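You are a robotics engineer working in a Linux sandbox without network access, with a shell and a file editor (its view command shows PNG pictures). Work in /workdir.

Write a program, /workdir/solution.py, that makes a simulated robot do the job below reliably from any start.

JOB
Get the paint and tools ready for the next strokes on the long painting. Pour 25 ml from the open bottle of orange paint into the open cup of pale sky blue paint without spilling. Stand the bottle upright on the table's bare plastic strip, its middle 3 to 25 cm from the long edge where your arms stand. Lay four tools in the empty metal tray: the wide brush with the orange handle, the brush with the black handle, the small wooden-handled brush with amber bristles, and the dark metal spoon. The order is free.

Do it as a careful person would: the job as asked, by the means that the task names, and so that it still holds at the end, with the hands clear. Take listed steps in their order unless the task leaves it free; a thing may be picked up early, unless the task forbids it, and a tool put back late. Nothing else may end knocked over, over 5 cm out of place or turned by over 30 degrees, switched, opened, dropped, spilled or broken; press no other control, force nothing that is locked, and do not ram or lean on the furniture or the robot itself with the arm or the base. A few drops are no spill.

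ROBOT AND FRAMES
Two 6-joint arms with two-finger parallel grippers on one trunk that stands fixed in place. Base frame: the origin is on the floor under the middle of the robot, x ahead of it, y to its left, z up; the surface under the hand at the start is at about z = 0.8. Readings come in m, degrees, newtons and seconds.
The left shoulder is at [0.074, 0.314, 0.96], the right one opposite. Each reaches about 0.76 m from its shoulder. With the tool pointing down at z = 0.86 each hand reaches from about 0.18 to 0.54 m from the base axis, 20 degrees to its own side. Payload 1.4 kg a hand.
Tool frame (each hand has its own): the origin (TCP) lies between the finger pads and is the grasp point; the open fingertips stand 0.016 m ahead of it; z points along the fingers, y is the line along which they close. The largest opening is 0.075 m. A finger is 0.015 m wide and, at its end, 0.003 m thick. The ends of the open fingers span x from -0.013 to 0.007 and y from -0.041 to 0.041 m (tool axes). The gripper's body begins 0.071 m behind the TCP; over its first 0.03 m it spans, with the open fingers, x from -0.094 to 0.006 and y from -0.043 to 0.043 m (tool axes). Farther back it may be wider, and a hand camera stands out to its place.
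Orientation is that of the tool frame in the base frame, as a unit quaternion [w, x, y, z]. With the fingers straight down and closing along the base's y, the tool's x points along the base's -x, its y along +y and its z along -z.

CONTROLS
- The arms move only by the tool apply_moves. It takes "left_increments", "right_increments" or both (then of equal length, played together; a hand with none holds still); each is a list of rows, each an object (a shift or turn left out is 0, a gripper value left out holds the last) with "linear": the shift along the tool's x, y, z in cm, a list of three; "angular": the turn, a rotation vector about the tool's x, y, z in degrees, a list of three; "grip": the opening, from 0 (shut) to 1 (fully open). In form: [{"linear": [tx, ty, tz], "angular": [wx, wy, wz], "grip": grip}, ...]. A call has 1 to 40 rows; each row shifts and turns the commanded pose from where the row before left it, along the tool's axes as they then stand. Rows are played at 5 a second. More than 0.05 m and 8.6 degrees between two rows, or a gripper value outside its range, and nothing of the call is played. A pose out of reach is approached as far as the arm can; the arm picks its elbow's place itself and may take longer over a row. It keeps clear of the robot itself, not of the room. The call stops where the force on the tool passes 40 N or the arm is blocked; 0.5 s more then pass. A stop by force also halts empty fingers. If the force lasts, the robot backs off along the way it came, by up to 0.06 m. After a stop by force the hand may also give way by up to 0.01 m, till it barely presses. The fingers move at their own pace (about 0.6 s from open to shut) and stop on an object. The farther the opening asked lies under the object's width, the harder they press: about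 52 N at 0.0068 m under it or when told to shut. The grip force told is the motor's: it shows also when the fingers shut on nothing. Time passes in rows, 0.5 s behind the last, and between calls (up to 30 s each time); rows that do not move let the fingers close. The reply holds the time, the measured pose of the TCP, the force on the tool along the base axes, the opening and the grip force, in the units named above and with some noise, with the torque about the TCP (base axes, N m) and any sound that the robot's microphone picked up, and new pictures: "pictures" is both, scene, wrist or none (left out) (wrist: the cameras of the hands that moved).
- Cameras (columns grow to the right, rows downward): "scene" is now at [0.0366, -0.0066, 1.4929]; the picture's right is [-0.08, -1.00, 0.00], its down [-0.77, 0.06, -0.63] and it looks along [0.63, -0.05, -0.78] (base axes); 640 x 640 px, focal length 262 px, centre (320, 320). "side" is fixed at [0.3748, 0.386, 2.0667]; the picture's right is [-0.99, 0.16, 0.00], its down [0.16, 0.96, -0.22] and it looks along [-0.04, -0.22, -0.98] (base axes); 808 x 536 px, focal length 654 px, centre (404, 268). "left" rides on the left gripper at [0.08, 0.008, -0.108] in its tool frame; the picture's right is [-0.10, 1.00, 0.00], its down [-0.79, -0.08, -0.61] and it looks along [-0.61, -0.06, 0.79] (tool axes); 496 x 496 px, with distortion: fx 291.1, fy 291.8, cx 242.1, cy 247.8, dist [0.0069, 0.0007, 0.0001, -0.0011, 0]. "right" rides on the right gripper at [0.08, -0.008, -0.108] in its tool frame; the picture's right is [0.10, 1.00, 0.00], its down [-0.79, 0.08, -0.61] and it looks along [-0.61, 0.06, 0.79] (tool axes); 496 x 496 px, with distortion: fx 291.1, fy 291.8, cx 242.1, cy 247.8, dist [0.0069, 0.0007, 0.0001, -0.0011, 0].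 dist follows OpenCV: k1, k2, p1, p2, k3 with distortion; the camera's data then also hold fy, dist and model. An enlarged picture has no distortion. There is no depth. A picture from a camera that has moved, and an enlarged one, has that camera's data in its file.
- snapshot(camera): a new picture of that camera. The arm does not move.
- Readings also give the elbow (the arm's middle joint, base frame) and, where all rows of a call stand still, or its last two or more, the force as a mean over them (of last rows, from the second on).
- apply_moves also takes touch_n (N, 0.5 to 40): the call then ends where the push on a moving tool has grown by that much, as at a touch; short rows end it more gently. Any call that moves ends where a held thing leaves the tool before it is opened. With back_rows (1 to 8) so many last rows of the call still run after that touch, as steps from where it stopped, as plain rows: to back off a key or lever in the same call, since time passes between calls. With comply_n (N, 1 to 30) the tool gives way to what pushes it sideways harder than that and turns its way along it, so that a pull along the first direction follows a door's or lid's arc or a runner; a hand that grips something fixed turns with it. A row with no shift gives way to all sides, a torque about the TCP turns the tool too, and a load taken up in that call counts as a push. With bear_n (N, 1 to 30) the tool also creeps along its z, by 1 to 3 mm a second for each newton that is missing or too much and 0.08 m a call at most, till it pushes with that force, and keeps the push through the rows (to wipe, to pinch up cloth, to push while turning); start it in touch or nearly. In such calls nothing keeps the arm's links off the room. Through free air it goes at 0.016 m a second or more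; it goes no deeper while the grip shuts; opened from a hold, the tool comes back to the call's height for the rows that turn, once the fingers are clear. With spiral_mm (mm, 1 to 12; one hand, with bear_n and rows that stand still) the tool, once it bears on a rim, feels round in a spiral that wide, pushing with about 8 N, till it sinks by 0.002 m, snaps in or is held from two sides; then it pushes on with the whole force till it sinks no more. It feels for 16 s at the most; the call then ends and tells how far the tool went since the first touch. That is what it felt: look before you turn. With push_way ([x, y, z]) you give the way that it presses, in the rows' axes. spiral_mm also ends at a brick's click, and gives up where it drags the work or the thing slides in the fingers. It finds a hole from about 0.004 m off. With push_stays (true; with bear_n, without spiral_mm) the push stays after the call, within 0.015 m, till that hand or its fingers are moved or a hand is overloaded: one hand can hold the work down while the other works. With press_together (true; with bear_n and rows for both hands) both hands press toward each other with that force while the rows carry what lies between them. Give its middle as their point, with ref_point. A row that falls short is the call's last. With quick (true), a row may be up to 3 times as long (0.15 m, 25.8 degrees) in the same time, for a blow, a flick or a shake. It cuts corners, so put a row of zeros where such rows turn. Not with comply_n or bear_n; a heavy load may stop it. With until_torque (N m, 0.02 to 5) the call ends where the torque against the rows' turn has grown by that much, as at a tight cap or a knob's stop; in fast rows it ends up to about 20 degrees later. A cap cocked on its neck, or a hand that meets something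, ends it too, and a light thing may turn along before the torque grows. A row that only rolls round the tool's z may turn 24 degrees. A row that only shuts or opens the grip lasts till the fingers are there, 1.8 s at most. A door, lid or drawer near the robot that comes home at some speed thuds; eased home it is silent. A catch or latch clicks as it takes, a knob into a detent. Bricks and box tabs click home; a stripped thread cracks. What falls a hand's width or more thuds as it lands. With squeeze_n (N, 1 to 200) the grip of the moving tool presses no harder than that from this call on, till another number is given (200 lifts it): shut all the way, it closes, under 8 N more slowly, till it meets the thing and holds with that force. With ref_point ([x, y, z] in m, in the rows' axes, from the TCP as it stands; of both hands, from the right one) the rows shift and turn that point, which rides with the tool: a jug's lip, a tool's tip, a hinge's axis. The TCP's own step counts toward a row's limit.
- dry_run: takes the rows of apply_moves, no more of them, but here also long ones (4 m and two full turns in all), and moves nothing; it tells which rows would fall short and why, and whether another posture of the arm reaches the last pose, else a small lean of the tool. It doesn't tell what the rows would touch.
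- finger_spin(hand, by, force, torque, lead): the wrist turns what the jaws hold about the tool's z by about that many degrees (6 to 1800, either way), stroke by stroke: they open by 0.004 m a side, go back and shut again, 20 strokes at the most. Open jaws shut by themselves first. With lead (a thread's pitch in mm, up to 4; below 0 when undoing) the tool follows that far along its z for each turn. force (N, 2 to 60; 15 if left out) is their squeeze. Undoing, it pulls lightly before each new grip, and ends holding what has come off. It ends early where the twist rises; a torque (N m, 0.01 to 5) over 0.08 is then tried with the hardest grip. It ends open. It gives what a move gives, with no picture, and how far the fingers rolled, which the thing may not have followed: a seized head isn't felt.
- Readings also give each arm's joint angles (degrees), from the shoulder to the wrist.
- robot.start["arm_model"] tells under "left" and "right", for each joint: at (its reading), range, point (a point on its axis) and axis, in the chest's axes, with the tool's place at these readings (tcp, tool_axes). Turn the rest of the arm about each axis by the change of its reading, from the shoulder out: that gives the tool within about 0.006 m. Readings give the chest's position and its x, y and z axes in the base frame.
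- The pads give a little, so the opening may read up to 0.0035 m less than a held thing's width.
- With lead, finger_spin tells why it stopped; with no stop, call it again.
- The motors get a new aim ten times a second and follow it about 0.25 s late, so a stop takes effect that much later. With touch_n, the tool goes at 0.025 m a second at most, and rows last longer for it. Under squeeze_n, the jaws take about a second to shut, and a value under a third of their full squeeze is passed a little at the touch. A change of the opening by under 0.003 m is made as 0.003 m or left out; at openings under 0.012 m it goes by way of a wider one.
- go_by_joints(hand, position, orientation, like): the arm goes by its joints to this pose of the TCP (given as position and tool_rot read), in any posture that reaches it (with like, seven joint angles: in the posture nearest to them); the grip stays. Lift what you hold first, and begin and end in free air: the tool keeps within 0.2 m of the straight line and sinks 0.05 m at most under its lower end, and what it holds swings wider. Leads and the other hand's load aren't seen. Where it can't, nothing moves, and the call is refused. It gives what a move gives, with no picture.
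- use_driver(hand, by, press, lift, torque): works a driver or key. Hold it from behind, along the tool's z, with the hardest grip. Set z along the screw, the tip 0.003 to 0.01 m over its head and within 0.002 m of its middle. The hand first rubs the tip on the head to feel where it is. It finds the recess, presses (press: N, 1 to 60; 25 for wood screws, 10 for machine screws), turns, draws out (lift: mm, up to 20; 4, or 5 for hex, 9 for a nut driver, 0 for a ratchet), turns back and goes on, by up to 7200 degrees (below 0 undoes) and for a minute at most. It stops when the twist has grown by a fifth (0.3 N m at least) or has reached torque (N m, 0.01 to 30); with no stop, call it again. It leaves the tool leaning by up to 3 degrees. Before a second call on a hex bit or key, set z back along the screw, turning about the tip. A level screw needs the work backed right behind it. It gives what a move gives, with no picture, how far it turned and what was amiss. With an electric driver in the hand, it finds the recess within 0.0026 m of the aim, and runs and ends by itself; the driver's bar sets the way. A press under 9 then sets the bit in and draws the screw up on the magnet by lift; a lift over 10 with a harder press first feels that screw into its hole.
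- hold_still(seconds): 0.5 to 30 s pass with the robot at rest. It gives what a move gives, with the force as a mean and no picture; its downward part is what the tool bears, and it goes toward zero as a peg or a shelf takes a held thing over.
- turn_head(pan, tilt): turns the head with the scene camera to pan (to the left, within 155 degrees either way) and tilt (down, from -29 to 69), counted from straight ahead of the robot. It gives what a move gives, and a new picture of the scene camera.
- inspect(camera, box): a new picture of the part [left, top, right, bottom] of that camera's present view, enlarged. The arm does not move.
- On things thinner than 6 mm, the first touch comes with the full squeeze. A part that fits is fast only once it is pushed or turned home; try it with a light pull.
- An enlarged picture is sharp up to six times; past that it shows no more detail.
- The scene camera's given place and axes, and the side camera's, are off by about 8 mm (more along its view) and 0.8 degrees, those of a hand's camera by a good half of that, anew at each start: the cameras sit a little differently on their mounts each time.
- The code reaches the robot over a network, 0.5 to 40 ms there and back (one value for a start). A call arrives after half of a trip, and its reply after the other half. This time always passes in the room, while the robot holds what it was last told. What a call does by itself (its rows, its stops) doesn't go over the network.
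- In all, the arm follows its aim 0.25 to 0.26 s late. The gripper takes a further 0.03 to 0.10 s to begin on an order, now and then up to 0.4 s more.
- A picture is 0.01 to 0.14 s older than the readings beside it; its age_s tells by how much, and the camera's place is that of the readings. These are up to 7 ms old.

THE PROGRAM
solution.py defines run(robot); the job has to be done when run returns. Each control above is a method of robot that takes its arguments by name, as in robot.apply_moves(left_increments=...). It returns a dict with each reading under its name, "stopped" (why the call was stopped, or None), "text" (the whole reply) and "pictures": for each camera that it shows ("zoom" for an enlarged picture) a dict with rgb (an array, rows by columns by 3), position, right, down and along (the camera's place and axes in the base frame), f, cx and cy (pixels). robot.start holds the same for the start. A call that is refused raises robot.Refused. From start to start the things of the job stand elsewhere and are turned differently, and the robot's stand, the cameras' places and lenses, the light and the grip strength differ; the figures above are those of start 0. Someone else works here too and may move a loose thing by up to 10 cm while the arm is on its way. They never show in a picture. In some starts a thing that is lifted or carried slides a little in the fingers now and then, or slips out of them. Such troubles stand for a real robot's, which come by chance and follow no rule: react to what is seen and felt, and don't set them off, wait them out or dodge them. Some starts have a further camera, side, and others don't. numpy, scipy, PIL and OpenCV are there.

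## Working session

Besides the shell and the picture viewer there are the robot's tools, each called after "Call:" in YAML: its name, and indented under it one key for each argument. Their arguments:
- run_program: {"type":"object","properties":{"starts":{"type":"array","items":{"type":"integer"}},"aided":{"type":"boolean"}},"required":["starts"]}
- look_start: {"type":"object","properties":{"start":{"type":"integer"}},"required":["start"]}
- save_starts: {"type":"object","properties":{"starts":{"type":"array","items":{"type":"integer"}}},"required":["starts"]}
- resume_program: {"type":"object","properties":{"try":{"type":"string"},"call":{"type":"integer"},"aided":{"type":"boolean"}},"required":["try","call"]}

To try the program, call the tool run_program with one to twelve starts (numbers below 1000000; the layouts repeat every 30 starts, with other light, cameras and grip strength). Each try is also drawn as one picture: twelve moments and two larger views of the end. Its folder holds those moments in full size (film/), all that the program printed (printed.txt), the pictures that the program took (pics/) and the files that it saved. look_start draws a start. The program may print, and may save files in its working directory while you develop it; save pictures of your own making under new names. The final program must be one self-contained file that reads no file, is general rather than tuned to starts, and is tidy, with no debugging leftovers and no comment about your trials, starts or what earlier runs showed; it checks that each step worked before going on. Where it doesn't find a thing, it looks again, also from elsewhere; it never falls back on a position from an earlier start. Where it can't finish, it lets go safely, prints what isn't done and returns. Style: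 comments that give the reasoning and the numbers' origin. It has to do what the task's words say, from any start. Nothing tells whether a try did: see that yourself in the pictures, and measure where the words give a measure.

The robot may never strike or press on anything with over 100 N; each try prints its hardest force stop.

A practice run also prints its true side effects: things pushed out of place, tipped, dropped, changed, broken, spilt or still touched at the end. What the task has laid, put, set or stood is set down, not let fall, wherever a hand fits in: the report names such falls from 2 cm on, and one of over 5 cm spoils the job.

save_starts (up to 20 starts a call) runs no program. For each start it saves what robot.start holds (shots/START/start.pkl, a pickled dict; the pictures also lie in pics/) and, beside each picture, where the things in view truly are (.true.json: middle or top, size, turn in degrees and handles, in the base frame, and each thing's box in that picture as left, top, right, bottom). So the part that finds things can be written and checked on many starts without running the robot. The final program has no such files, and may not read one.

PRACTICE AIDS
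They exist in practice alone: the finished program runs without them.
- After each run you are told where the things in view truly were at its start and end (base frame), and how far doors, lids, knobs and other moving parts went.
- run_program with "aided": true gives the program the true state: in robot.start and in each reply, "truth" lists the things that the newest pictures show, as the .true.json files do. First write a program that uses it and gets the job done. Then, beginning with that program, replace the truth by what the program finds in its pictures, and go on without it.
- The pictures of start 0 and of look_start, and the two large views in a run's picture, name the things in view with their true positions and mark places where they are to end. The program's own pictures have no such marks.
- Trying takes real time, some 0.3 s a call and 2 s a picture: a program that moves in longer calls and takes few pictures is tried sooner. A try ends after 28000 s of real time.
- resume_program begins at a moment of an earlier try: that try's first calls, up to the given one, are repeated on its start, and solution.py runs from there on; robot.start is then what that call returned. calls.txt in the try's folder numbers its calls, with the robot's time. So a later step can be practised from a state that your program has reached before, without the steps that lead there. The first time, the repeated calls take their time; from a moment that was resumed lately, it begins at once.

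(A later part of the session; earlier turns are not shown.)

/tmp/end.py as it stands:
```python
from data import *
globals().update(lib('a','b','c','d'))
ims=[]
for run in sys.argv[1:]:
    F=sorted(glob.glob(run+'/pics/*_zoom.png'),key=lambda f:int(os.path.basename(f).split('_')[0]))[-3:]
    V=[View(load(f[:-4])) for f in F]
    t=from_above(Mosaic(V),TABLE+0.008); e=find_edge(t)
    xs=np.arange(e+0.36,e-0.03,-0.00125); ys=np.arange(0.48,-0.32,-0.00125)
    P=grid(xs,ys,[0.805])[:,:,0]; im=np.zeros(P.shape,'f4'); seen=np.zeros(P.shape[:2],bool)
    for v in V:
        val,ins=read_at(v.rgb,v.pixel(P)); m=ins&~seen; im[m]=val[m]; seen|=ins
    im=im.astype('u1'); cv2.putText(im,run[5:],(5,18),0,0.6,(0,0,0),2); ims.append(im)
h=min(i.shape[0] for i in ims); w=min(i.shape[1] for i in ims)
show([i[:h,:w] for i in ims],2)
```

Call:
run_program:
  starts: [1005,2001,3025,4002,5028,6009,7017,8027,9020,10023,11014,12011]

```text
start 1005: the program ran to its end; ended at 407 s after 373 calls; force stops 0; side effects: none; picture: runs/045_start1005/film.png
truly, at the start (base frame, m): orange squeeze bottle middle [0.489, 0.402, 0.879], turned -21.0 degrees; sky blue paint cup middle [0.461, 0.264, 0.847], turned -11.0 degrees; bare front strip top [0.41, 0.131, 0.8], turned -90.0 degrees; wide orange brush middle [0.421, 0.165, 0.809], turned 0.0 degrees; metal drip tray middle [0.385, -0.076, 0.811], turned 174.0 degrees; black mop brush middle [0.448, 0.096, 0.81], turned 6.0 degrees; small amber brush middle [0.403, -0.266, 0.804], turned -151.0 degrees; old spoon middle [0.331, 0.315, 0.803], turned 125.0 degrees; orange nozzle tip middle [0.4, 0.55, 0.851], turned -90.0 degrees; orange nozzle cap middle [0.4, 0.55, 0.826], turned -90.0 degrees; sky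 blue cup lid middle [0.48, 0.65, 0.803], turned -90.0 degrees; canvas riser middle [0.73, -0.142, 0.83], turned -76.0 degrees; aqua cup lid middle [0.673, 0.663, 0.886], turned 10.0 degrees; aqua paint cup middle [0.673, 0.663, 0.843], turned 10.0 degrees
truly, at the end (base frame, m): orange squeeze bottle middle [0.398, 0.422, 0.879], turned 27.0 degrees; sky blue paint cup middle [0.461, 0.264, 0.847], turned -11.0 degrees; bare front strip top [0.41, 0.131, 0.8], turned -90.0 degrees; wide orange brush middle [0.393, -0.075, 0.813], turned -5.0 degrees; metal drip tray middle [0.385, -0.075, 0.811], turned 174.0 degrees; black mop brush middle [0.366, -0.123, 0.814], turned -10.0 degrees; small amber brush middle [0.34, -0.141, 0.808], turned 173.0 degrees; old spoon middle [0.374, -0.041, 0.811], turned 176.0 degrees; orange nozzle tip middle [0.4, 0.55, 0.851], turned -90.0 degrees; orange nozzle cap middle [0.4, 0.55, 0.826], turned -90.0 degrees; sky blue cup lid middle [0.48, 0.65, 0.803], turned -90.0 degrees
truly, parts that move: spray trigger turns from 0 (shut) to 20 (open) degrees: -0 at the start, -0 to -0 on the way, -0 at the end; teal nozzle tip turns from 0 (shut) to 130 (open) degrees: -0 at the start, -0 to -0 on the way, -0 at the end
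the wide brush needs a second look
the black brush needs a second look
the spoon needs a second look
Poured 25.6 ml.

start 2001: the program ran to its end; ended at 367 s after 402 calls; force stops 0; side effects: none; picture: runs/045_start2001/film.png
truly, at the start (base frame, m): orange squeeze bottle middle [0.523, 0.407, 0.879], turned -26.0 degrees; sky blue paint cup middle [0.527, 0.295, 0.847], turned 152.0 degrees; bare front strip top [0.41, 0.131, 0.8], turned -90.0 degrees; wide orange brush middle [0.421, 0.165, 0.809], turned 0.0 degrees; metal drip tray middle [0.407, -0.085, 0.811], turned -177.0 degrees; black mop brush middle [0.421, 0.086, 0.81], turned 0.0 degrees; small amber brush middle [0.441, -0.312, 0.804], turned -141.0 degrees; old spoon middle [0.343, 0.307, 0.803], turned -162.0 degrees; orange nozzle tip middle [0.4, 0.55, 0.851], turned -90.0 degrees; orange nozzle cap middle [0.4, 0.55, 0.826], turned -90.0 degrees; sky blue cup lid middle [0.48, 0.65, 0.803], turned -90.0 degrees; canvas riser middle [0.73, -0.142, 0.83], turned -76.0 degrees; aqua cup lid middle [0.673, 0.663, 0.886], turned 10.0 degrees; aqua paint cup middle [0.673, 0.663, 0.843], turned 10.0 degrees
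truly, at the end (base frame, m): orange squeeze bottle middle [0.418, 0.095, 0.879], turned -59.0 degrees; sky blue paint cup middle [0.527, 0.295, 0.847], turned 152.0 degrees; bare front strip top [0.41, 0.131, 0.8], turned -90.0 degrees; wide orange brush middle [0.412, -0.077, 0.813], turned 5.0 degrees; metal drip tray middle [0.407, -0.082, 0.811], turned -178.0 degrees; black mop brush middle [0.428, -0.117, 0.814], turned -8.0 degrees; small amber brush middle [0.366, -0.149, 0.808], turned -174.0 degrees; old spoon middle [0.365, -0.038, 0.807], turned -175.0 degrees; orange nozzle cap middle [0.4, 0.55, 0.826], turned -90.0 degrees; sky blue cup lid middle [0.48, 0.65, 0.803], turned -90.0 degrees
truly, parts that move: spray trigger turns from 0 (shut) to 20 (open) degrees: -0 at the start, -0 to -0 on the way, -0 at the end; teal nozzle tip turns from 0 (shut) to 130 (open) degrees: -0 at the start, -0 to -0 on the way, -0 at the end
Poured 26.2 ml.

start 3025: the program ran to its end; ended at 405 s after 403 calls; force stops 0; side effects: none; picture: runs/045_start3025/film.png
truly, at the start (base frame, m): orange squeeze bottle middle [0.506, 0.261, 0.879], turned -163.0 degrees; sky blue paint cup middle [0.471, 0.156, 0.847], turned -2.0 degrees; bare front strip top [0.41, 0.031, 0.8], turned -90.0 degrees; wide orange brush middle [0.421, 0.065, 0.809], turned 0.0 degrees; metal drip tray middle [0.425, -0.18, 0.811], turned 0.0 degrees; black mop brush middle [0.41, 0.002, 0.81], turned -1.0 degrees; small amber brush middle [0.489, -0.437, 0.804], turned -45.0 degrees; old spoon middle [0.333, 0.237, 0.803], turned -27.0 degrees; orange nozzle tip middle [0.4, 0.45, 0.851], turned -90.0 degrees; orange nozzle cap middle [0.4, 0.45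, 0.826], turned -90.0 degrees; sky blue cup lid middle [0.48, 0.55, 0.803], turned -90.0 degrees; canvas riser middle [0.73, -0.242, 0.83], turned -76.0 degrees; canvas riser middle [0.726, 0.324, 0.83], turned -90.0 degrees
truly, at the end (base frame, m): orange squeeze bottle middle [0.395, 0.031, 0.879], turned -176.0 degrees; sky blue paint cup middle [0.471, 0.156, 0.847], turned -2.0 degrees; bare front strip top [0.41, 0.031, 0.8], turned -90.0 degrees; wide orange brush middle [0.442, -0.149, 0.813], turned 3.0 degrees; metal drip tray middle [0.426, -0.18, 0.811], turned 0.0 degrees; black mop brush middle [0.407, -0.206, 0.814], turned 4.0 degrees; small amber brush middle [0.386, -0.263, 0.808], turned 3.0 degrees; old spoon middle [0.39, -0.1, 0.807], turned 1.0 degrees; orange nozzle cap middle [0.4, 0.45, 0.826], turned -90.0 degrees; sky blue cup lid middle [0.48, 0.55, 0.803], turned -90.0 degrees
truly, parts that move: spray trigger turns from 0 (shut) to 20 (open) degrees: -0 at the start, -0 to -0 on the way, -0 at the end; teal nozzle tip turns from 0 (shut) to 130 (open) degrees: -0 at the start, -0 to -0 on the way, -0 at the end
the small brush needs a second look
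the spoon needs a second look
Poured 24.8 ml.

start 4002: the program ran to its end; ended at 368 s after 372 calls; force stops 0; side effects: none; picture: runs/045_start4002/film.png
truly, at the start (base frame, m): orange squeeze bottle middle [0.376, 0.402, 0.879], turned 66.0 degrees; sky blue paint cup middle [0.47, 0.26, 0.847], turned -90.0 degrees; bare front strip top [0.36, 0.131, 0.8], turned -90.0 degrees; wide orange brush middle [0.371, 0.165, 0.809], turned 0.0 degrees; metal drip tray middle [0.375, -0.08, 0.811], turned 0.0 degrees; black mop brush middle [0.371, 0.086, 0.81], turned 0.0 degrees; small amber brush middle [0.272, -0.286, 0.804], turned -129.0 degrees; old spoon middle [0.261, 0.3, 0.803], turned 89.0 degrees; orange nozzle cap middle [0.35, 0.55, 0.826], turned -90.0 degrees; canvas riser middle [0.68, -0.142, 0.83], turned -76.0 degrees; sky blue cup lid middle [0.43, 0.65, 0.803], turned -90.0 degrees; viridian paint cup middle [0.669, 0.581, 0.849], turned -50.0 degrees; spray trigger middle [0.806, -0.36, 0.956], turned to -0.0 degrees (shut 0.0, open 20.0); spray bottle middle [0.822, -0.332, 0.877], turned 60.0 degrees; aqua cup lid middle [0.623, 0.663, 0.886], turned 10.0 degrees; aqua paint cup middle [0.623, 0.663, 0.843], turned 10.0 degrees
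truly, at the end (base frame, m): orange squeeze bottle middle [0.371, 0.12, 0.879], turned -35.0 degrees; sky blue paint cup middle [0.47, 0.26, 0.847], turned -90.0 degrees; bare front strip top [0.36, 0.131, 0.8], turned -90.0 degrees; wide orange brush middle [0.382, -0.066, 0.814], turned 3.0 degrees; metal drip tray middle [0.375, -0.086, 0.811], turned 1.0 degrees; black mop brush middle [0.375, -0.113, 0.814], turned -6.0 degrees; small amber brush middle [0.34, -0.146, 0.808], turned -180.0 degrees; old spoon middle [0.338, -0.028, 0.807], turned 3.0 degrees; orange nozzle cap middle [0.35, 0.55, 0.826], turned -90.0 degrees; sky blue cup lid middle [0.43, 0.65, 0.803], turned -90.0 degrees
truly, parts that move: spray trigger turns from 0 (shut) to 20 (open) degrees: -0 at the start, -0 to -0 on the way, -0 at the end
Poured 25.3 ml.

start 5028: the program ran to its end; ended at 391 s after 400 calls; force stops 0; side effects: none; picture: runs/045_start5028/film.png
truly, at the start (base frame, m): orange squeeze bottle middle [0.425, 0.273, 0.879], turned 87.0 degrees; sky blue paint cup middle [0.594, 0.293, 0.847], turned 91.0 degrees; bare front strip top [0.46, 0.031, 0.8], turned -90.0 degrees; wide orange brush middle [0.449, 0.049, 0.809], turned 4.0 degrees; metal drip tray middle [0.475, -0.18, 0.811], turned 0.0 degrees; black mop brush middle [0.443, -0.034, 0.81], turned -180.0 degrees; small amber brush middle [0.523, -0.384, 0.804], turned 158.0 degrees; old spoon middle [0.407, 0.163, 0.803], turned 9.0 degrees; orange nozzle cap middle [0.45, 0.45, 0.826], turned -90.0 degrees; sky blue cup lid middle [0.53, 0.55, 0.803], turned -90.0 degrees; canvas riser middle [0.78, -0.242, 0.83], turned -76.0 degrees; aqua cup lid middle [0.723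, 0.563, 0.886], turned 10.0 degrees; aqua paint cup middle [0.723, 0.563, 0.843], turned 10.0 degrees
truly, at the end (base frame, m): orange squeeze bottle middle [0.452, 0.014, 0.879], turned 37.0 degrees; sky blue paint cup middle [0.594, 0.293, 0.847], turned 91.0 degrees; bare front strip top [0.46, 0.031, 0.8], turned -90.0 degrees; wide orange brush middle [0.482, -0.164, 0.813], turned 4.0 degrees; metal drip tray middle [0.477, -0.186, 0.811], turned 0.0 degrees; black mop brush middle [0.483, -0.214, 0.814], turned -180.0 degrees; small amber brush middle [0.437, -0.251, 0.808], turned -179.0 degrees; old spoon middle [0.447, -0.132, 0.807], turned 1.0 degrees; orange nozzle cap middle [0.45, 0.45, 0.826], turned -90.0 degrees; sky blue cup lid middle [0.53, 0.55, 0.803], turned -90.0 degrees
truly, parts that move: spray trigger turns from 0 (shut) to 20 (open) degrees: -0 at the start, -0 to -0 on the way, -0 at the end; teal nozzle tip turns from 0 (shut) to 130 (open) degrees: -0 at the start, -0 to -0 on the way, -0 at the end
Poured 25.0 ml.

start 6009: the program ran to its end; ended at 355 s after 381 calls; force stops 0; side effects: none; picture: runs/045_start6009/film.png
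truly, at the start (base frame, m): orange squeeze bottle middle [0.486, 0.438, 0.879], turned 3.0 degrees; sky blue paint cup middle [0.454, 0.211, 0.847], turned 47.0 degrees; bare front strip top [0.36, 0.081, 0.8], turned -90.0 degrees; wide orange brush middle [0.371, 0.115, 0.809], turned 0.0 degrees; metal drip tray middle [0.375, -0.13, 0.811], turned 0.0 degrees; black mop brush middle [0.351, 0.035, 0.81], turned 173.0 degrees; small amber brush middle [0.347, -0.314, 0.804], turned -153.0 degrees; old spoon middle [0.3, 0.274, 0.803], turned -176.0 degrees; orange nozzle cap middle [0.35, 0.5, 0.826], turned -90.0 degrees; sky blue cup lid middle [0.43, 0.6, 0.803], turned -90.0 degrees; canvas riser middle [0.68, -0.192, 0.83], turned -76.0 degrees; aqua cup lid middle [0.623, 0.613, 0.886], turned 10.0 degrees; aqua paint cup middle [0.623, 0.613, 0.843], turned 10.0 degrees; viridian cup lid middle [0.669, 0.532, 0.898], turned -50.0 degrees; viridian paint cup middle [0.669, 0.531, 0.849], turned -50.0 degrees; spray trigger middle [0.806, -0.41, 0.956], turned to -0.0 degrees (shut 0.0, open 20.0)
truly, at the end (base frame, m): orange squeeze bottle middle [0.382, 0.053, 0.879], turned -36.0 degrees; sky blue paint cup middle [0.454, 0.211, 0.847], turned 47.0 degrees; bare front strip top [0.36, 0.081, 0.8], turned -90.0 degrees; wide orange brush middle [0.386, -0.101, 0.813], turned 2.0 degrees; metal drip tray middle [0.375, -0.128, 0.811], turned 1.0 degrees; black mop brush middle [0.354, -0.158, 0.814], turned -178.0 degrees; small amber brush middle [0.405, -0.191, 0.808], turned -178.0 degrees; old spoon middle [0.334, -0.06, 0.807], turned -179.0 degrees; orange nozzle cap middle [0.35, 0.5, 0.826], turned -90.0 degrees; sky blue cup lid middle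 [0.43, 0.6, 0.803], turned -90.0 degrees
truly, parts that move: spray trigger turns from 0 (shut) to 20 (open) degrees: -0 at the start, -0 to -0 on the way, -0 at the end; teal nozzle tip turns from 0 (shut) to 130 (open) degrees: -0 at the start, -0 to -0 on the way, -0 at the end
Poured 24.0 ml.

start 7017: the program ran to its end; ended at 419 s after 422 calls; force stops 0; side effects: none; picture: runs/045_start7017/film.png
truly, at the start (base frame, m): orange squeeze bottle middle [0.467, 0.433, 0.879], turned 131.0 degrees; sky blue paint cup middle [0.583, 0.278, 0.847], turned -2.0 degrees; bare front strip top [0.46, 0.131, 0.8], turned -90.0 degrees; wide orange brush middle [0.436, 0.176, 0.809], turned -171.0 degrees; metal drip tray middle [0.475, -0.08, 0.811], turned 0.0 degrees; black mop brush middle [0.471, 0.086, 0.81], turned 0.0 degrees; small amber brush middle [0.417, -0.306, 0.804], turned -128.0 degrees; old spoon middle [0.429, 0.285, 0.803], turned 16.0 degrees; orange nozzle tip middle [0.45, 0.55, 0.851], turned -90.0 degrees; orange nozzle cap middle [0.45, 0.55, 0.826], turned -90.0 degrees; sky blue cup lid middle [0.53, 0.65, 0.803], turned -90.0 degrees; canvas riser middle [0.78, -0.142, 0.83], turned -76.0 degrees
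truly, at the end (base frame, m): orange squeeze bottle middle [0.463, 0.309, 0.879], turned 113.0 degrees; sky blue paint cup middle [0.583, 0.278, 0.847], turned -2.0 degrees; bare front strip top [0.46, 0.131, 0.8], turned -90.0 degrees; wide orange brush middle [0.478, -0.057, 0.813], turned 177.0 degrees; metal drip tray middle [0.476, -0.077, 0.811], turned 0.0 degrees; black mop brush middle [0.47, -0.109, 0.814], turned 0.0 degrees; small amber brush middle [0.436, -0.145, 0.808], turned 178.0 degrees; old spoon middle [0.436, -0.011, 0.807], turned -5.0 degrees; orange nozzle cap middle [0.45, 0.55, 0.826], turned -90.0 degrees
truly, parts that move: teal nozzle tip turns from 0 (shut) to 130 (open) degrees: -0 at the start, -0 to -0 on the way, -0 at the end
the wide brush needs a second look
the black brush needs a second look
Poured 24.7 ml.

start 8027: the program ran to its end; ended at 388 s after 383 calls; force stops 0; side effects: none; picture: runs/045_start8027/film.png
truly, at the start (base frame, m): orange squeeze bottle middle [0.38, 0.447, 0.879], turned 108.0 degrees; sky blue paint cup middle [0.488, 0.333, 0.847], turned 21.0 degrees; bare front strip top [0.41, 0.131, 0.8], turned -90.0 degrees; wide orange brush middle [0.421, 0.165, 0.809], turned 0.0 degrees; metal drip tray middle [0.433, -0.121, 0.811], turned 84.0 degrees; black mop brush middle [0.364, 0.094, 0.81], turned 172.0 degrees; small amber brush middle [0.478, -0.354, 0.804], turned -29.0 degrees; old spoon middle [0.341, 0.255, 0.803], turned 20.0 degrees; orange nozzle tip middle [0.4, 0.55, 0.851], turned -90.0 degrees; orange nozzle cap middle [0.4, 0.55, 0.826], turned -90.0 degrees; sky blue cup lid middle [0.48, 0.65, 0.803], turned -90.0 degrees; canvas riser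 middle [0.73, -0.142, 0.83], turned -76.0 degrees; aqua cup lid middle [0.673, 0.663, 0.886], turned 10.0 degrees; aqua paint cup middle [0.673, 0.663, 0.843], turned 10.0 degrees
truly, at the end (base frame, m): orange squeeze bottle middle [0.378, 0.149, 0.879], turned 47.0 degrees; sky blue paint cup middle [0.488, 0.333, 0.847], turned 21.0 degrees; bare front strip top [0.41, 0.131, 0.8], turned -90.0 degrees; wide orange brush middle [0.426, -0.131, 0.813], turned -93.0 degrees; metal drip tray middle [0.434, -0.121, 0.811], turned 84.0 degrees; black mop brush middle [0.489, -0.142, 0.814], turned -97.0 degrees; small amber brush middle [0.467, -0.12, 0.808], turned 83.0 degrees; old spoon middle [0.387, -0.088, 0.807], turned -97.0 degrees; orange nozzle cap middle [0.4, 0.55, 0.826], turned -90.0 degrees; sky blue cup lid middle [0.48, 0.65, 0.803], turned -90.0 degrees
truly, parts that move: spray trigger turns from 0 (shut) to 20 (open) degrees: -0 at the start, -0 to -0 on the way, -0 at the end; teal nozzle tip turns from 0 (shut) to 130 (open) degrees: -0 at the start, -0 to -0 on the way, -0 at the end
Poured 24.5 ml.

start 9020: the program ran to its end; ended at 386 s after 394 calls; force stops 0; side effects: none; picture: runs/045_start9020/film.png
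truly, at the start (base frame, m): orange squeeze bottle middle [0.384, 0.457, 0.879], turned -10.0 degrees; sky blue paint cup middle [0.52, 0.26, 0.847], turned -90.0 degrees; bare front strip top [0.41, 0.131, 0.8], turned -90.0 degrees; wide orange brush middle [0.421, 0.165, 0.809], turned 0.0 degrees; metal drip tray middle [0.424, -0.098, 0.811], turned -88.0 degrees; black mop brush middle [0.346, 0.098, 0.81], turned -176.0 degrees; small amber brush middle [0.488, -0.355, 0.804], turned -47.0 degrees; old spoon middle [0.336, 0.295, 0.803], turned -21.0 degrees; orange nozzle tip middle [0.4, 0.55, 0.851], turned -90.0 degrees; orange nozzle cap middle [0.4, 0.55, 0.826], turned -90.0 degrees; sky blue cup lid middle [0.48, 0.65, 0.803], turned -90.0 degrees; canvas riser middle [0.73, -0.142, 0.83], turned -76.0 degrees; aqua cup lid middle [0.673, 0.663, 0.886], turned 10.0 degrees; aqua paint cup middle [0.673, 0.663, 0.843], turned 10.0 degrees
truly, at the end (base frame, m): orange squeeze bottle middle [0.392, 0.148, 0.879], turned -100.0 degrees; sky blue paint cup middle [0.52, 0.26, 0.847], turned -90.0 degrees; bare front strip top [0.41, 0.131, 0.8], turned -90.0 degrees; wide orange brush middle [0.408, -0.102, 0.813], turned -87.0 degrees; metal drip tray middle [0.427, -0.098, 0.811], turned -88.0 degrees; black mop brush middle [0.467, -0.086, 0.814], turned -85.0 degrees; small amber brush middle [0.509, -0.089, 0.808], turned 94.0 degrees; old spoon middle [0.363, -0.083, 0.807], turned -86.0 degrees; orange nozzle cap middle [0.4, 0.55, 0.826], turned -90.0 degrees; sky blue cup lid middle [0.48, 0.65, 0.803], turned -90.0 degrees
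truly, parts that move: spray trigger turns from 0 (shut) to 20 (open) degrees: -0 at the start, -0 to -0 on the way, -0 at the end; teal nozzle tip turns from 0 (shut) to 130 (open) degrees: -0 at the start, -0 to -0 on the way, -0 at the end
Poured 23.2 ml.

start 10023: the program ran to its end; ended at 408 s after 408 calls; force stops 0; side effects: none; picture: runs/045_start10023/film.png
truly, at the start (base frame, m): orange squeeze bottle middle [0.525, 0.261, 0.879], turned 120.0 degrees; sky blue paint cup middle [0.52, 0.16, 0.847], turned -90.0 degrees; bare front strip top [0.41, 0.031, 0.8], turned -90.0 degrees; wide orange brush middle [0.421, 0.065, 0.809], turned 0.0 degrees; metal drip tray middle [0.419, -0.167, 0.811], turned 176.0 degrees; black mop brush middle [0.372, 0.006, 0.81], turned -2.0 degrees; small amber brush middle [0.478, -0.437, 0.804], turned 92.0 degrees; old spoon middle [0.305, 0.185, 0.803], turned 84.0 degrees; orange nozzle cap middle [0.4, 0.45, 0.826], turned -90.0 degrees; sky blue cup lid middle [0.48, 0.55, 0.803], turned -90.0 degrees; canvas riser middle [0.726, 0.324, 0.83], turned -90.0 degrees; canvas riser middle [0.73, -0.242, 0.83], turned -76.0 degrees; viridian cup lid middle [0.719, 0.482, 0.898], turned -50.0 degrees; viridian paint cup middle [0.719, 0.481, 0.849], turned -50.0 degrees; aqua cup lid middle [0.673, 0.563, 0.886], turned 10.0 degrees; aqua paint cup middle [0.673, 0.563, 0.843], turned 10.0 degrees
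truly, at the end (base frame, m): orange squeeze bottle middle [0.393, 0.016, 0.879], turned 104.0 degrees; sky blue paint cup middle [0.52, 0.16, 0.847], turned -90.0 degrees; bare front strip top [0.41, 0.031, 0.8], turned -90.0 degrees; wide orange brush middle [0.43, -0.151, 0.813], turned -7.0 degrees; metal drip tray middle [0.419, -0.164, 0.811], turned 176.0 degrees; black mop brush middle [0.396, -0.198, 0.814], turned -6.0 degrees; small amber brush middle [0.37, -0.234, 0.808], turned 172.0 degrees; old spoon middle [0.402, -0.103, 0.807], turned 175.0 degrees; orange nozzle cap middle [0.4, 0.45, 0.826], turned -90.0 degrees; sky blue cup lid middle [0.48, 0.55, 0.803], turned -90.0 degrees
truly, parts that move: spray trigger turns from 0 (shut) to 20 (open) degrees: -0 at the start, -0 to -0 on the way, -0 at the end; teal nozzle tip turns from 0 (shut) to 130 (open) degrees: -0 at the start, -0 to -0 on the way, -0 at the end
the wide brush needs a second look
the black brush needs a second look
Poured 25.1 ml.

start 11014: the program ran to its end; ended at 410 s after 410 calls; force stops 0; side effects: none; picture: runs/045_start11014/film.png
truly, at the start (base frame, m): orange squeeze bottle middle [0.456, 0.234, 0.879], turned -157.0 degrees; sky blue paint cup middle [0.557, 0.179, 0.847], turned -84.0 degrees; bare front strip top [0.46, 0.031, 0.8], turned -90.0 degrees; wide orange brush middle [0.471, 0.065, 0.809], turned 0.0 degrees; metal drip tray middle [0.475, -0.18, 0.811], turned 0.0 degrees; black mop brush middle [0.471, -0.014, 0.81], turned 0.0 degrees; small amber brush middle [0.491, -0.389, 0.804], turned -37.0 degrees; old spoon middle [0.349, 0.239, 0.803], turned 77.0 degrees; orange nozzle cap middle [0.45,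 0.45, 0.826], turned -90.0 degrees; sky blue cup lid middle [0.53, 0.55, 0.803], turned -90.0 degrees; canvas riser middle [0.78, -0.242, 0.83], turned -76.0 degrees
truly, at the end (base frame, m): orange squeeze bottle middle [0.445, 0.033, 0.879], turned 177.0 degrees; sky blue paint cup middle [0.557, 0.179, 0.847], turned -84.0 degrees; bare front strip top [0.46, 0.031, 0.8], turned -90.0 degrees; wide orange brush middle [0.482, -0.137, 0.813], turned -1.0 degrees; metal drip tray middle [0.475, -0.168, 0.811], turned 0.0 degrees; black mop brush middle [0.459, -0.199, 0.814], turned 0.0 degrees; small amber brush middle [0.438, -0.234, 0.808], turned -1.0 degrees; old spoon middle [0.456, -0.086, 0.807], turned 178.0 degrees; orange nozzle cap middle [0.45, 0.45, 0.826], turned -90.0 degrees; sky blue cup lid middle [0.53, 0.55, 0.803], turned -90.0 degrees
truly, parts that move: spray trigger turns from 0 (shut) to 20 (open) degrees: -0 at the start, -0 to -0 on the way, -0 at the end; teal nozzle tip turns from 0 (shut) to 130 (open) degrees: -0 at the start, -0 to -0 on the way, -0 at the end
the wide brush needs a second look
Poured 24.4 ml.

start 12011: the program ran to its end; ended at 381 s after 398 calls; force stops 0; side effects: none; picture: runs/045_start12011/film.png
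truly, at the start (base frame, m): orange squeeze bottle middle [0.374, 0.452, 0.879], turned 95.0 degrees; sky blue paint cup middle [0.47, 0.26, 0.847], turned -90.0 degrees; bare front strip top [0.36, 0.131, 0.8], turned -90.0 degrees; wide orange brush middle [0.371, 0.165, 0.809], turned 0.0 degrees; metal drip tray middle [0.375, -0.08, 0.811], turned 0.0 degrees; black mop brush middle [0.354, 0.083, 0.81], turned 3.0 degrees; small amber brush middle [0.431, -0.34, 0.804], turned 74.0 degrees; old spoon middle [0.306, 0.361, 0.803], turned 16.0 degrees; orange nozzle tip middle [0.35, 0.55, 0.851], turned -90.0 degrees; orange nozzle cap middle [0.35, 0.55, 0.826], turned -90.0 degrees; sky blue cup lid middle [0.43, 0.65, 0.803], turned -90.0 degrees; canvas riser middle [0.68, -0.142, 0.83], turned -76.0 degrees; aqua cup lid middle [0.623, 0.663, 0.886], turned 10.0 degrees; aqua paint cup middle [0.623, 0.663, 0.843], turned 10.0 degrees; spray trigger middle [0.806, -0.36, 0.956], turned to -0.0 degrees (shut 0.0, open 20.0); viridian cup lid middle [0.669, 0.582, 0.898], turned -50.0 degrees
truly, at the end (base frame, m): orange squeeze bottle middle [0.375, 0.128, 0.879], turned 46.0 degrees; sky blue paint cup middle [0.47, 0.26, 0.847], turned -90.0 degrees; bare front strip top [0.36, 0.131, 0.8], turned -90.0 degrees; wide orange brush middle [0.38, -0.063, 0.813], turned -2.0 degrees; metal drip tray middle [0.375, -0.085, 0.811], turned 1.0 degrees; black mop brush middle [0.361, -0.114, 0.814], turned 2.0 degrees; small amber brush middle [0.341, -0.159, 0.808], turned -178.0 degrees; old spoon middle [0.373, -0.017, 0.807], turned -2.0 degrees; orange nozzle cap middle [0.35, 0.55, 0.826], turned -90.0 degrees; sky blue cup lid middle [0.43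, 0.65, 0.803], turned -90.0 degrees
truly, parts that move: spray trigger turns from 0 (shut) to 20 (open) degrees: -0 at the start, -0 to -0 on the way, -0 at the end; teal nozzle tip turns from 0 (shut) to 130 (open) degrees: -0 at the start, -0 to -0 on the way, -0 at the end
Poured 25.2 ml.
```

```bash
cd /workdir && ./py /tmp/end.py runs/045_start{1005,2001,3025,4002,5028,6009} && cp m.png /tmp/mA.png && ./py /tmp/end.py runs/045_start{7017,8027,9020,10023,11014,12011}
```

```text
(no output)
```

View /tmp/mA.png

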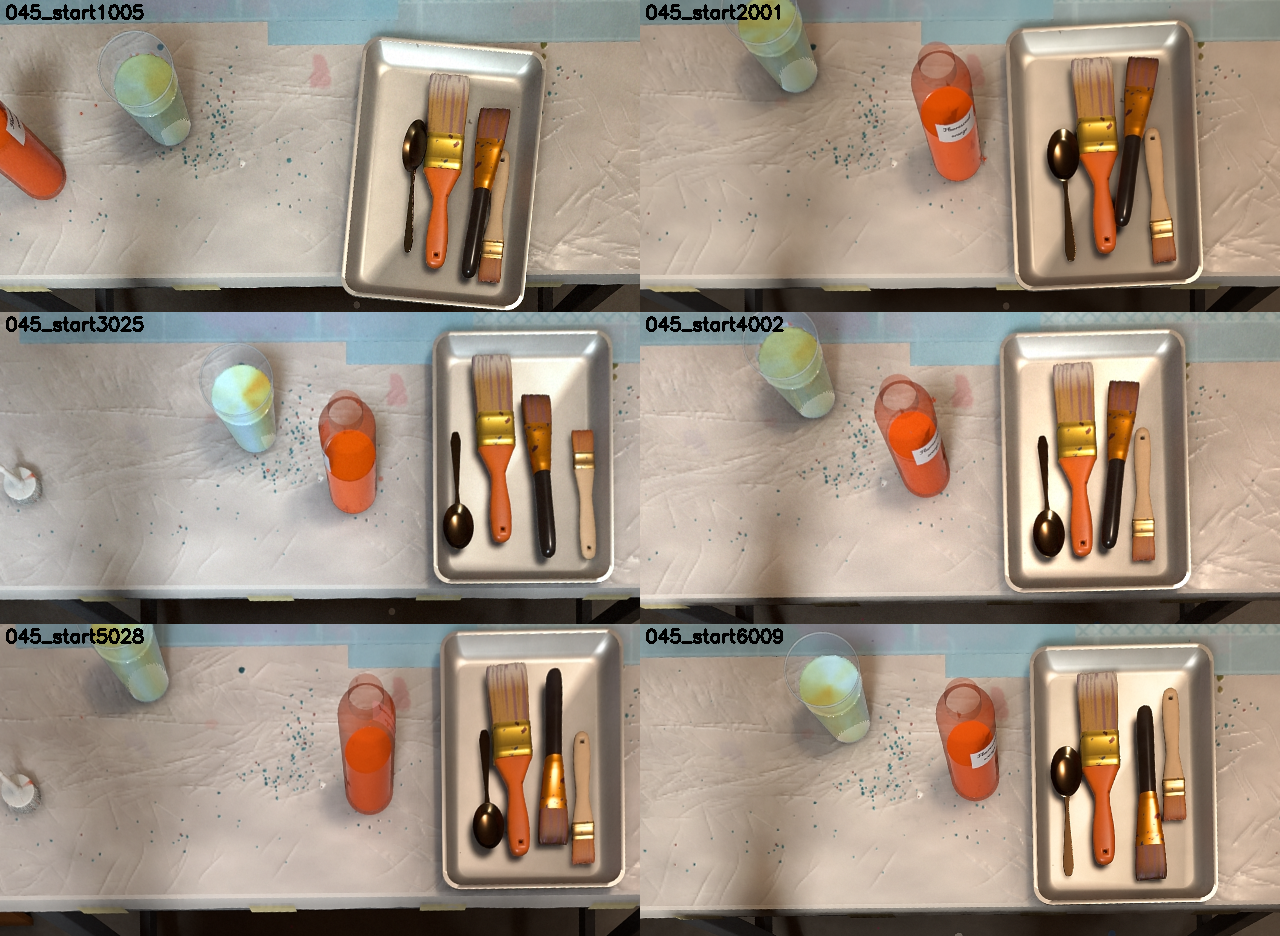

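View /workdir/m.png

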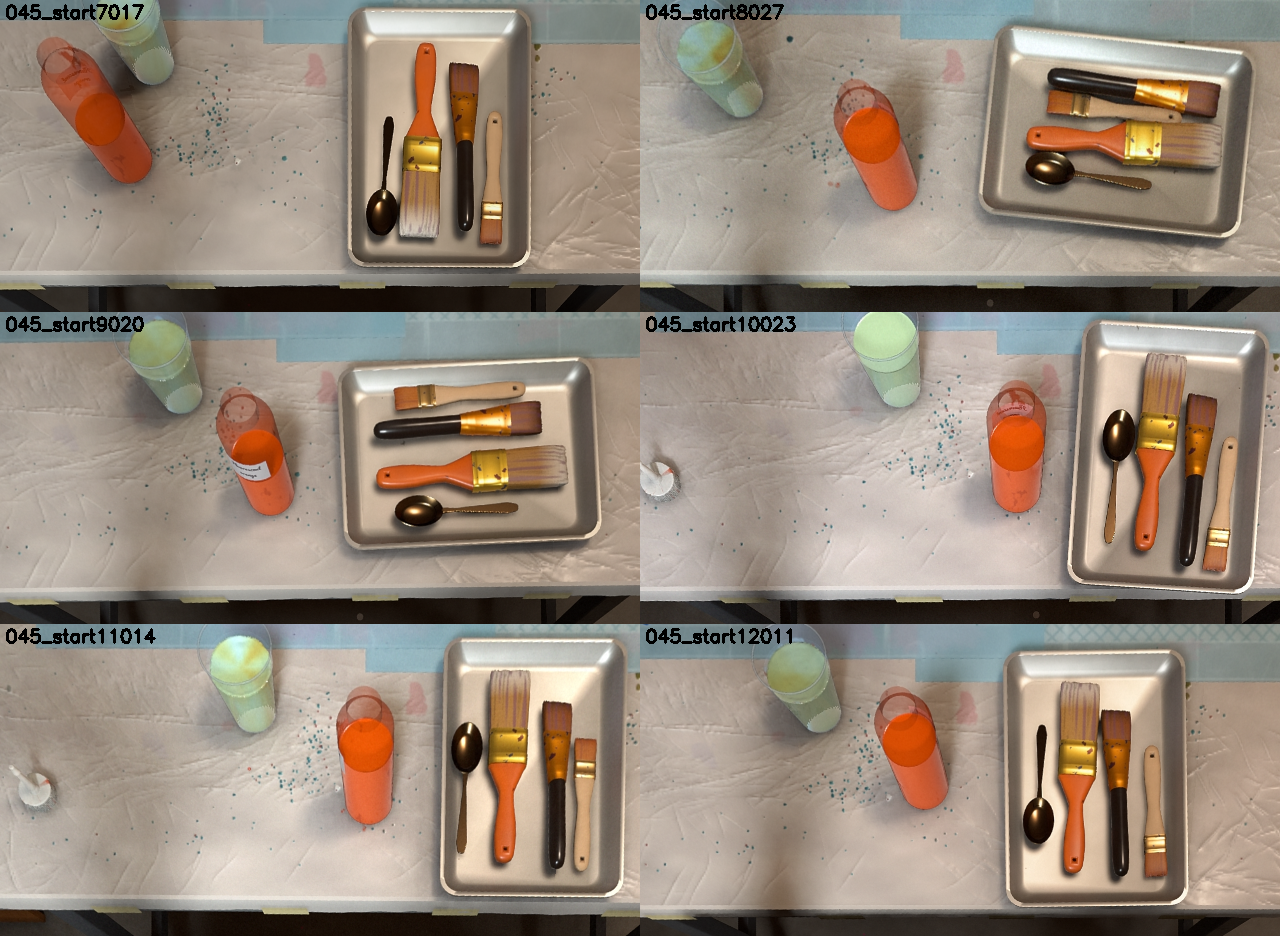

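```bash
cd /workdir && md5sum solution.py runs/045_start12011/solution.py && grep -nE "open\(|truth|^import|^from" solution.py; wc -l solution.py
```

```text
56c66d0b211354d5c2ad3a4552aa2b07  solution.py
56c66d0b211354d5c2ad3a4552aa2b07  runs/045_start12011/solution.py
7:import copy
8:import itertools
9:import math
10:from collections import defaultdict, namedtuple
12:import cv2
13:import numpy as np
14:from scipy.optimize import minimize
15:from scipy.spatial.transform import Rotation
1621 solution.py
```

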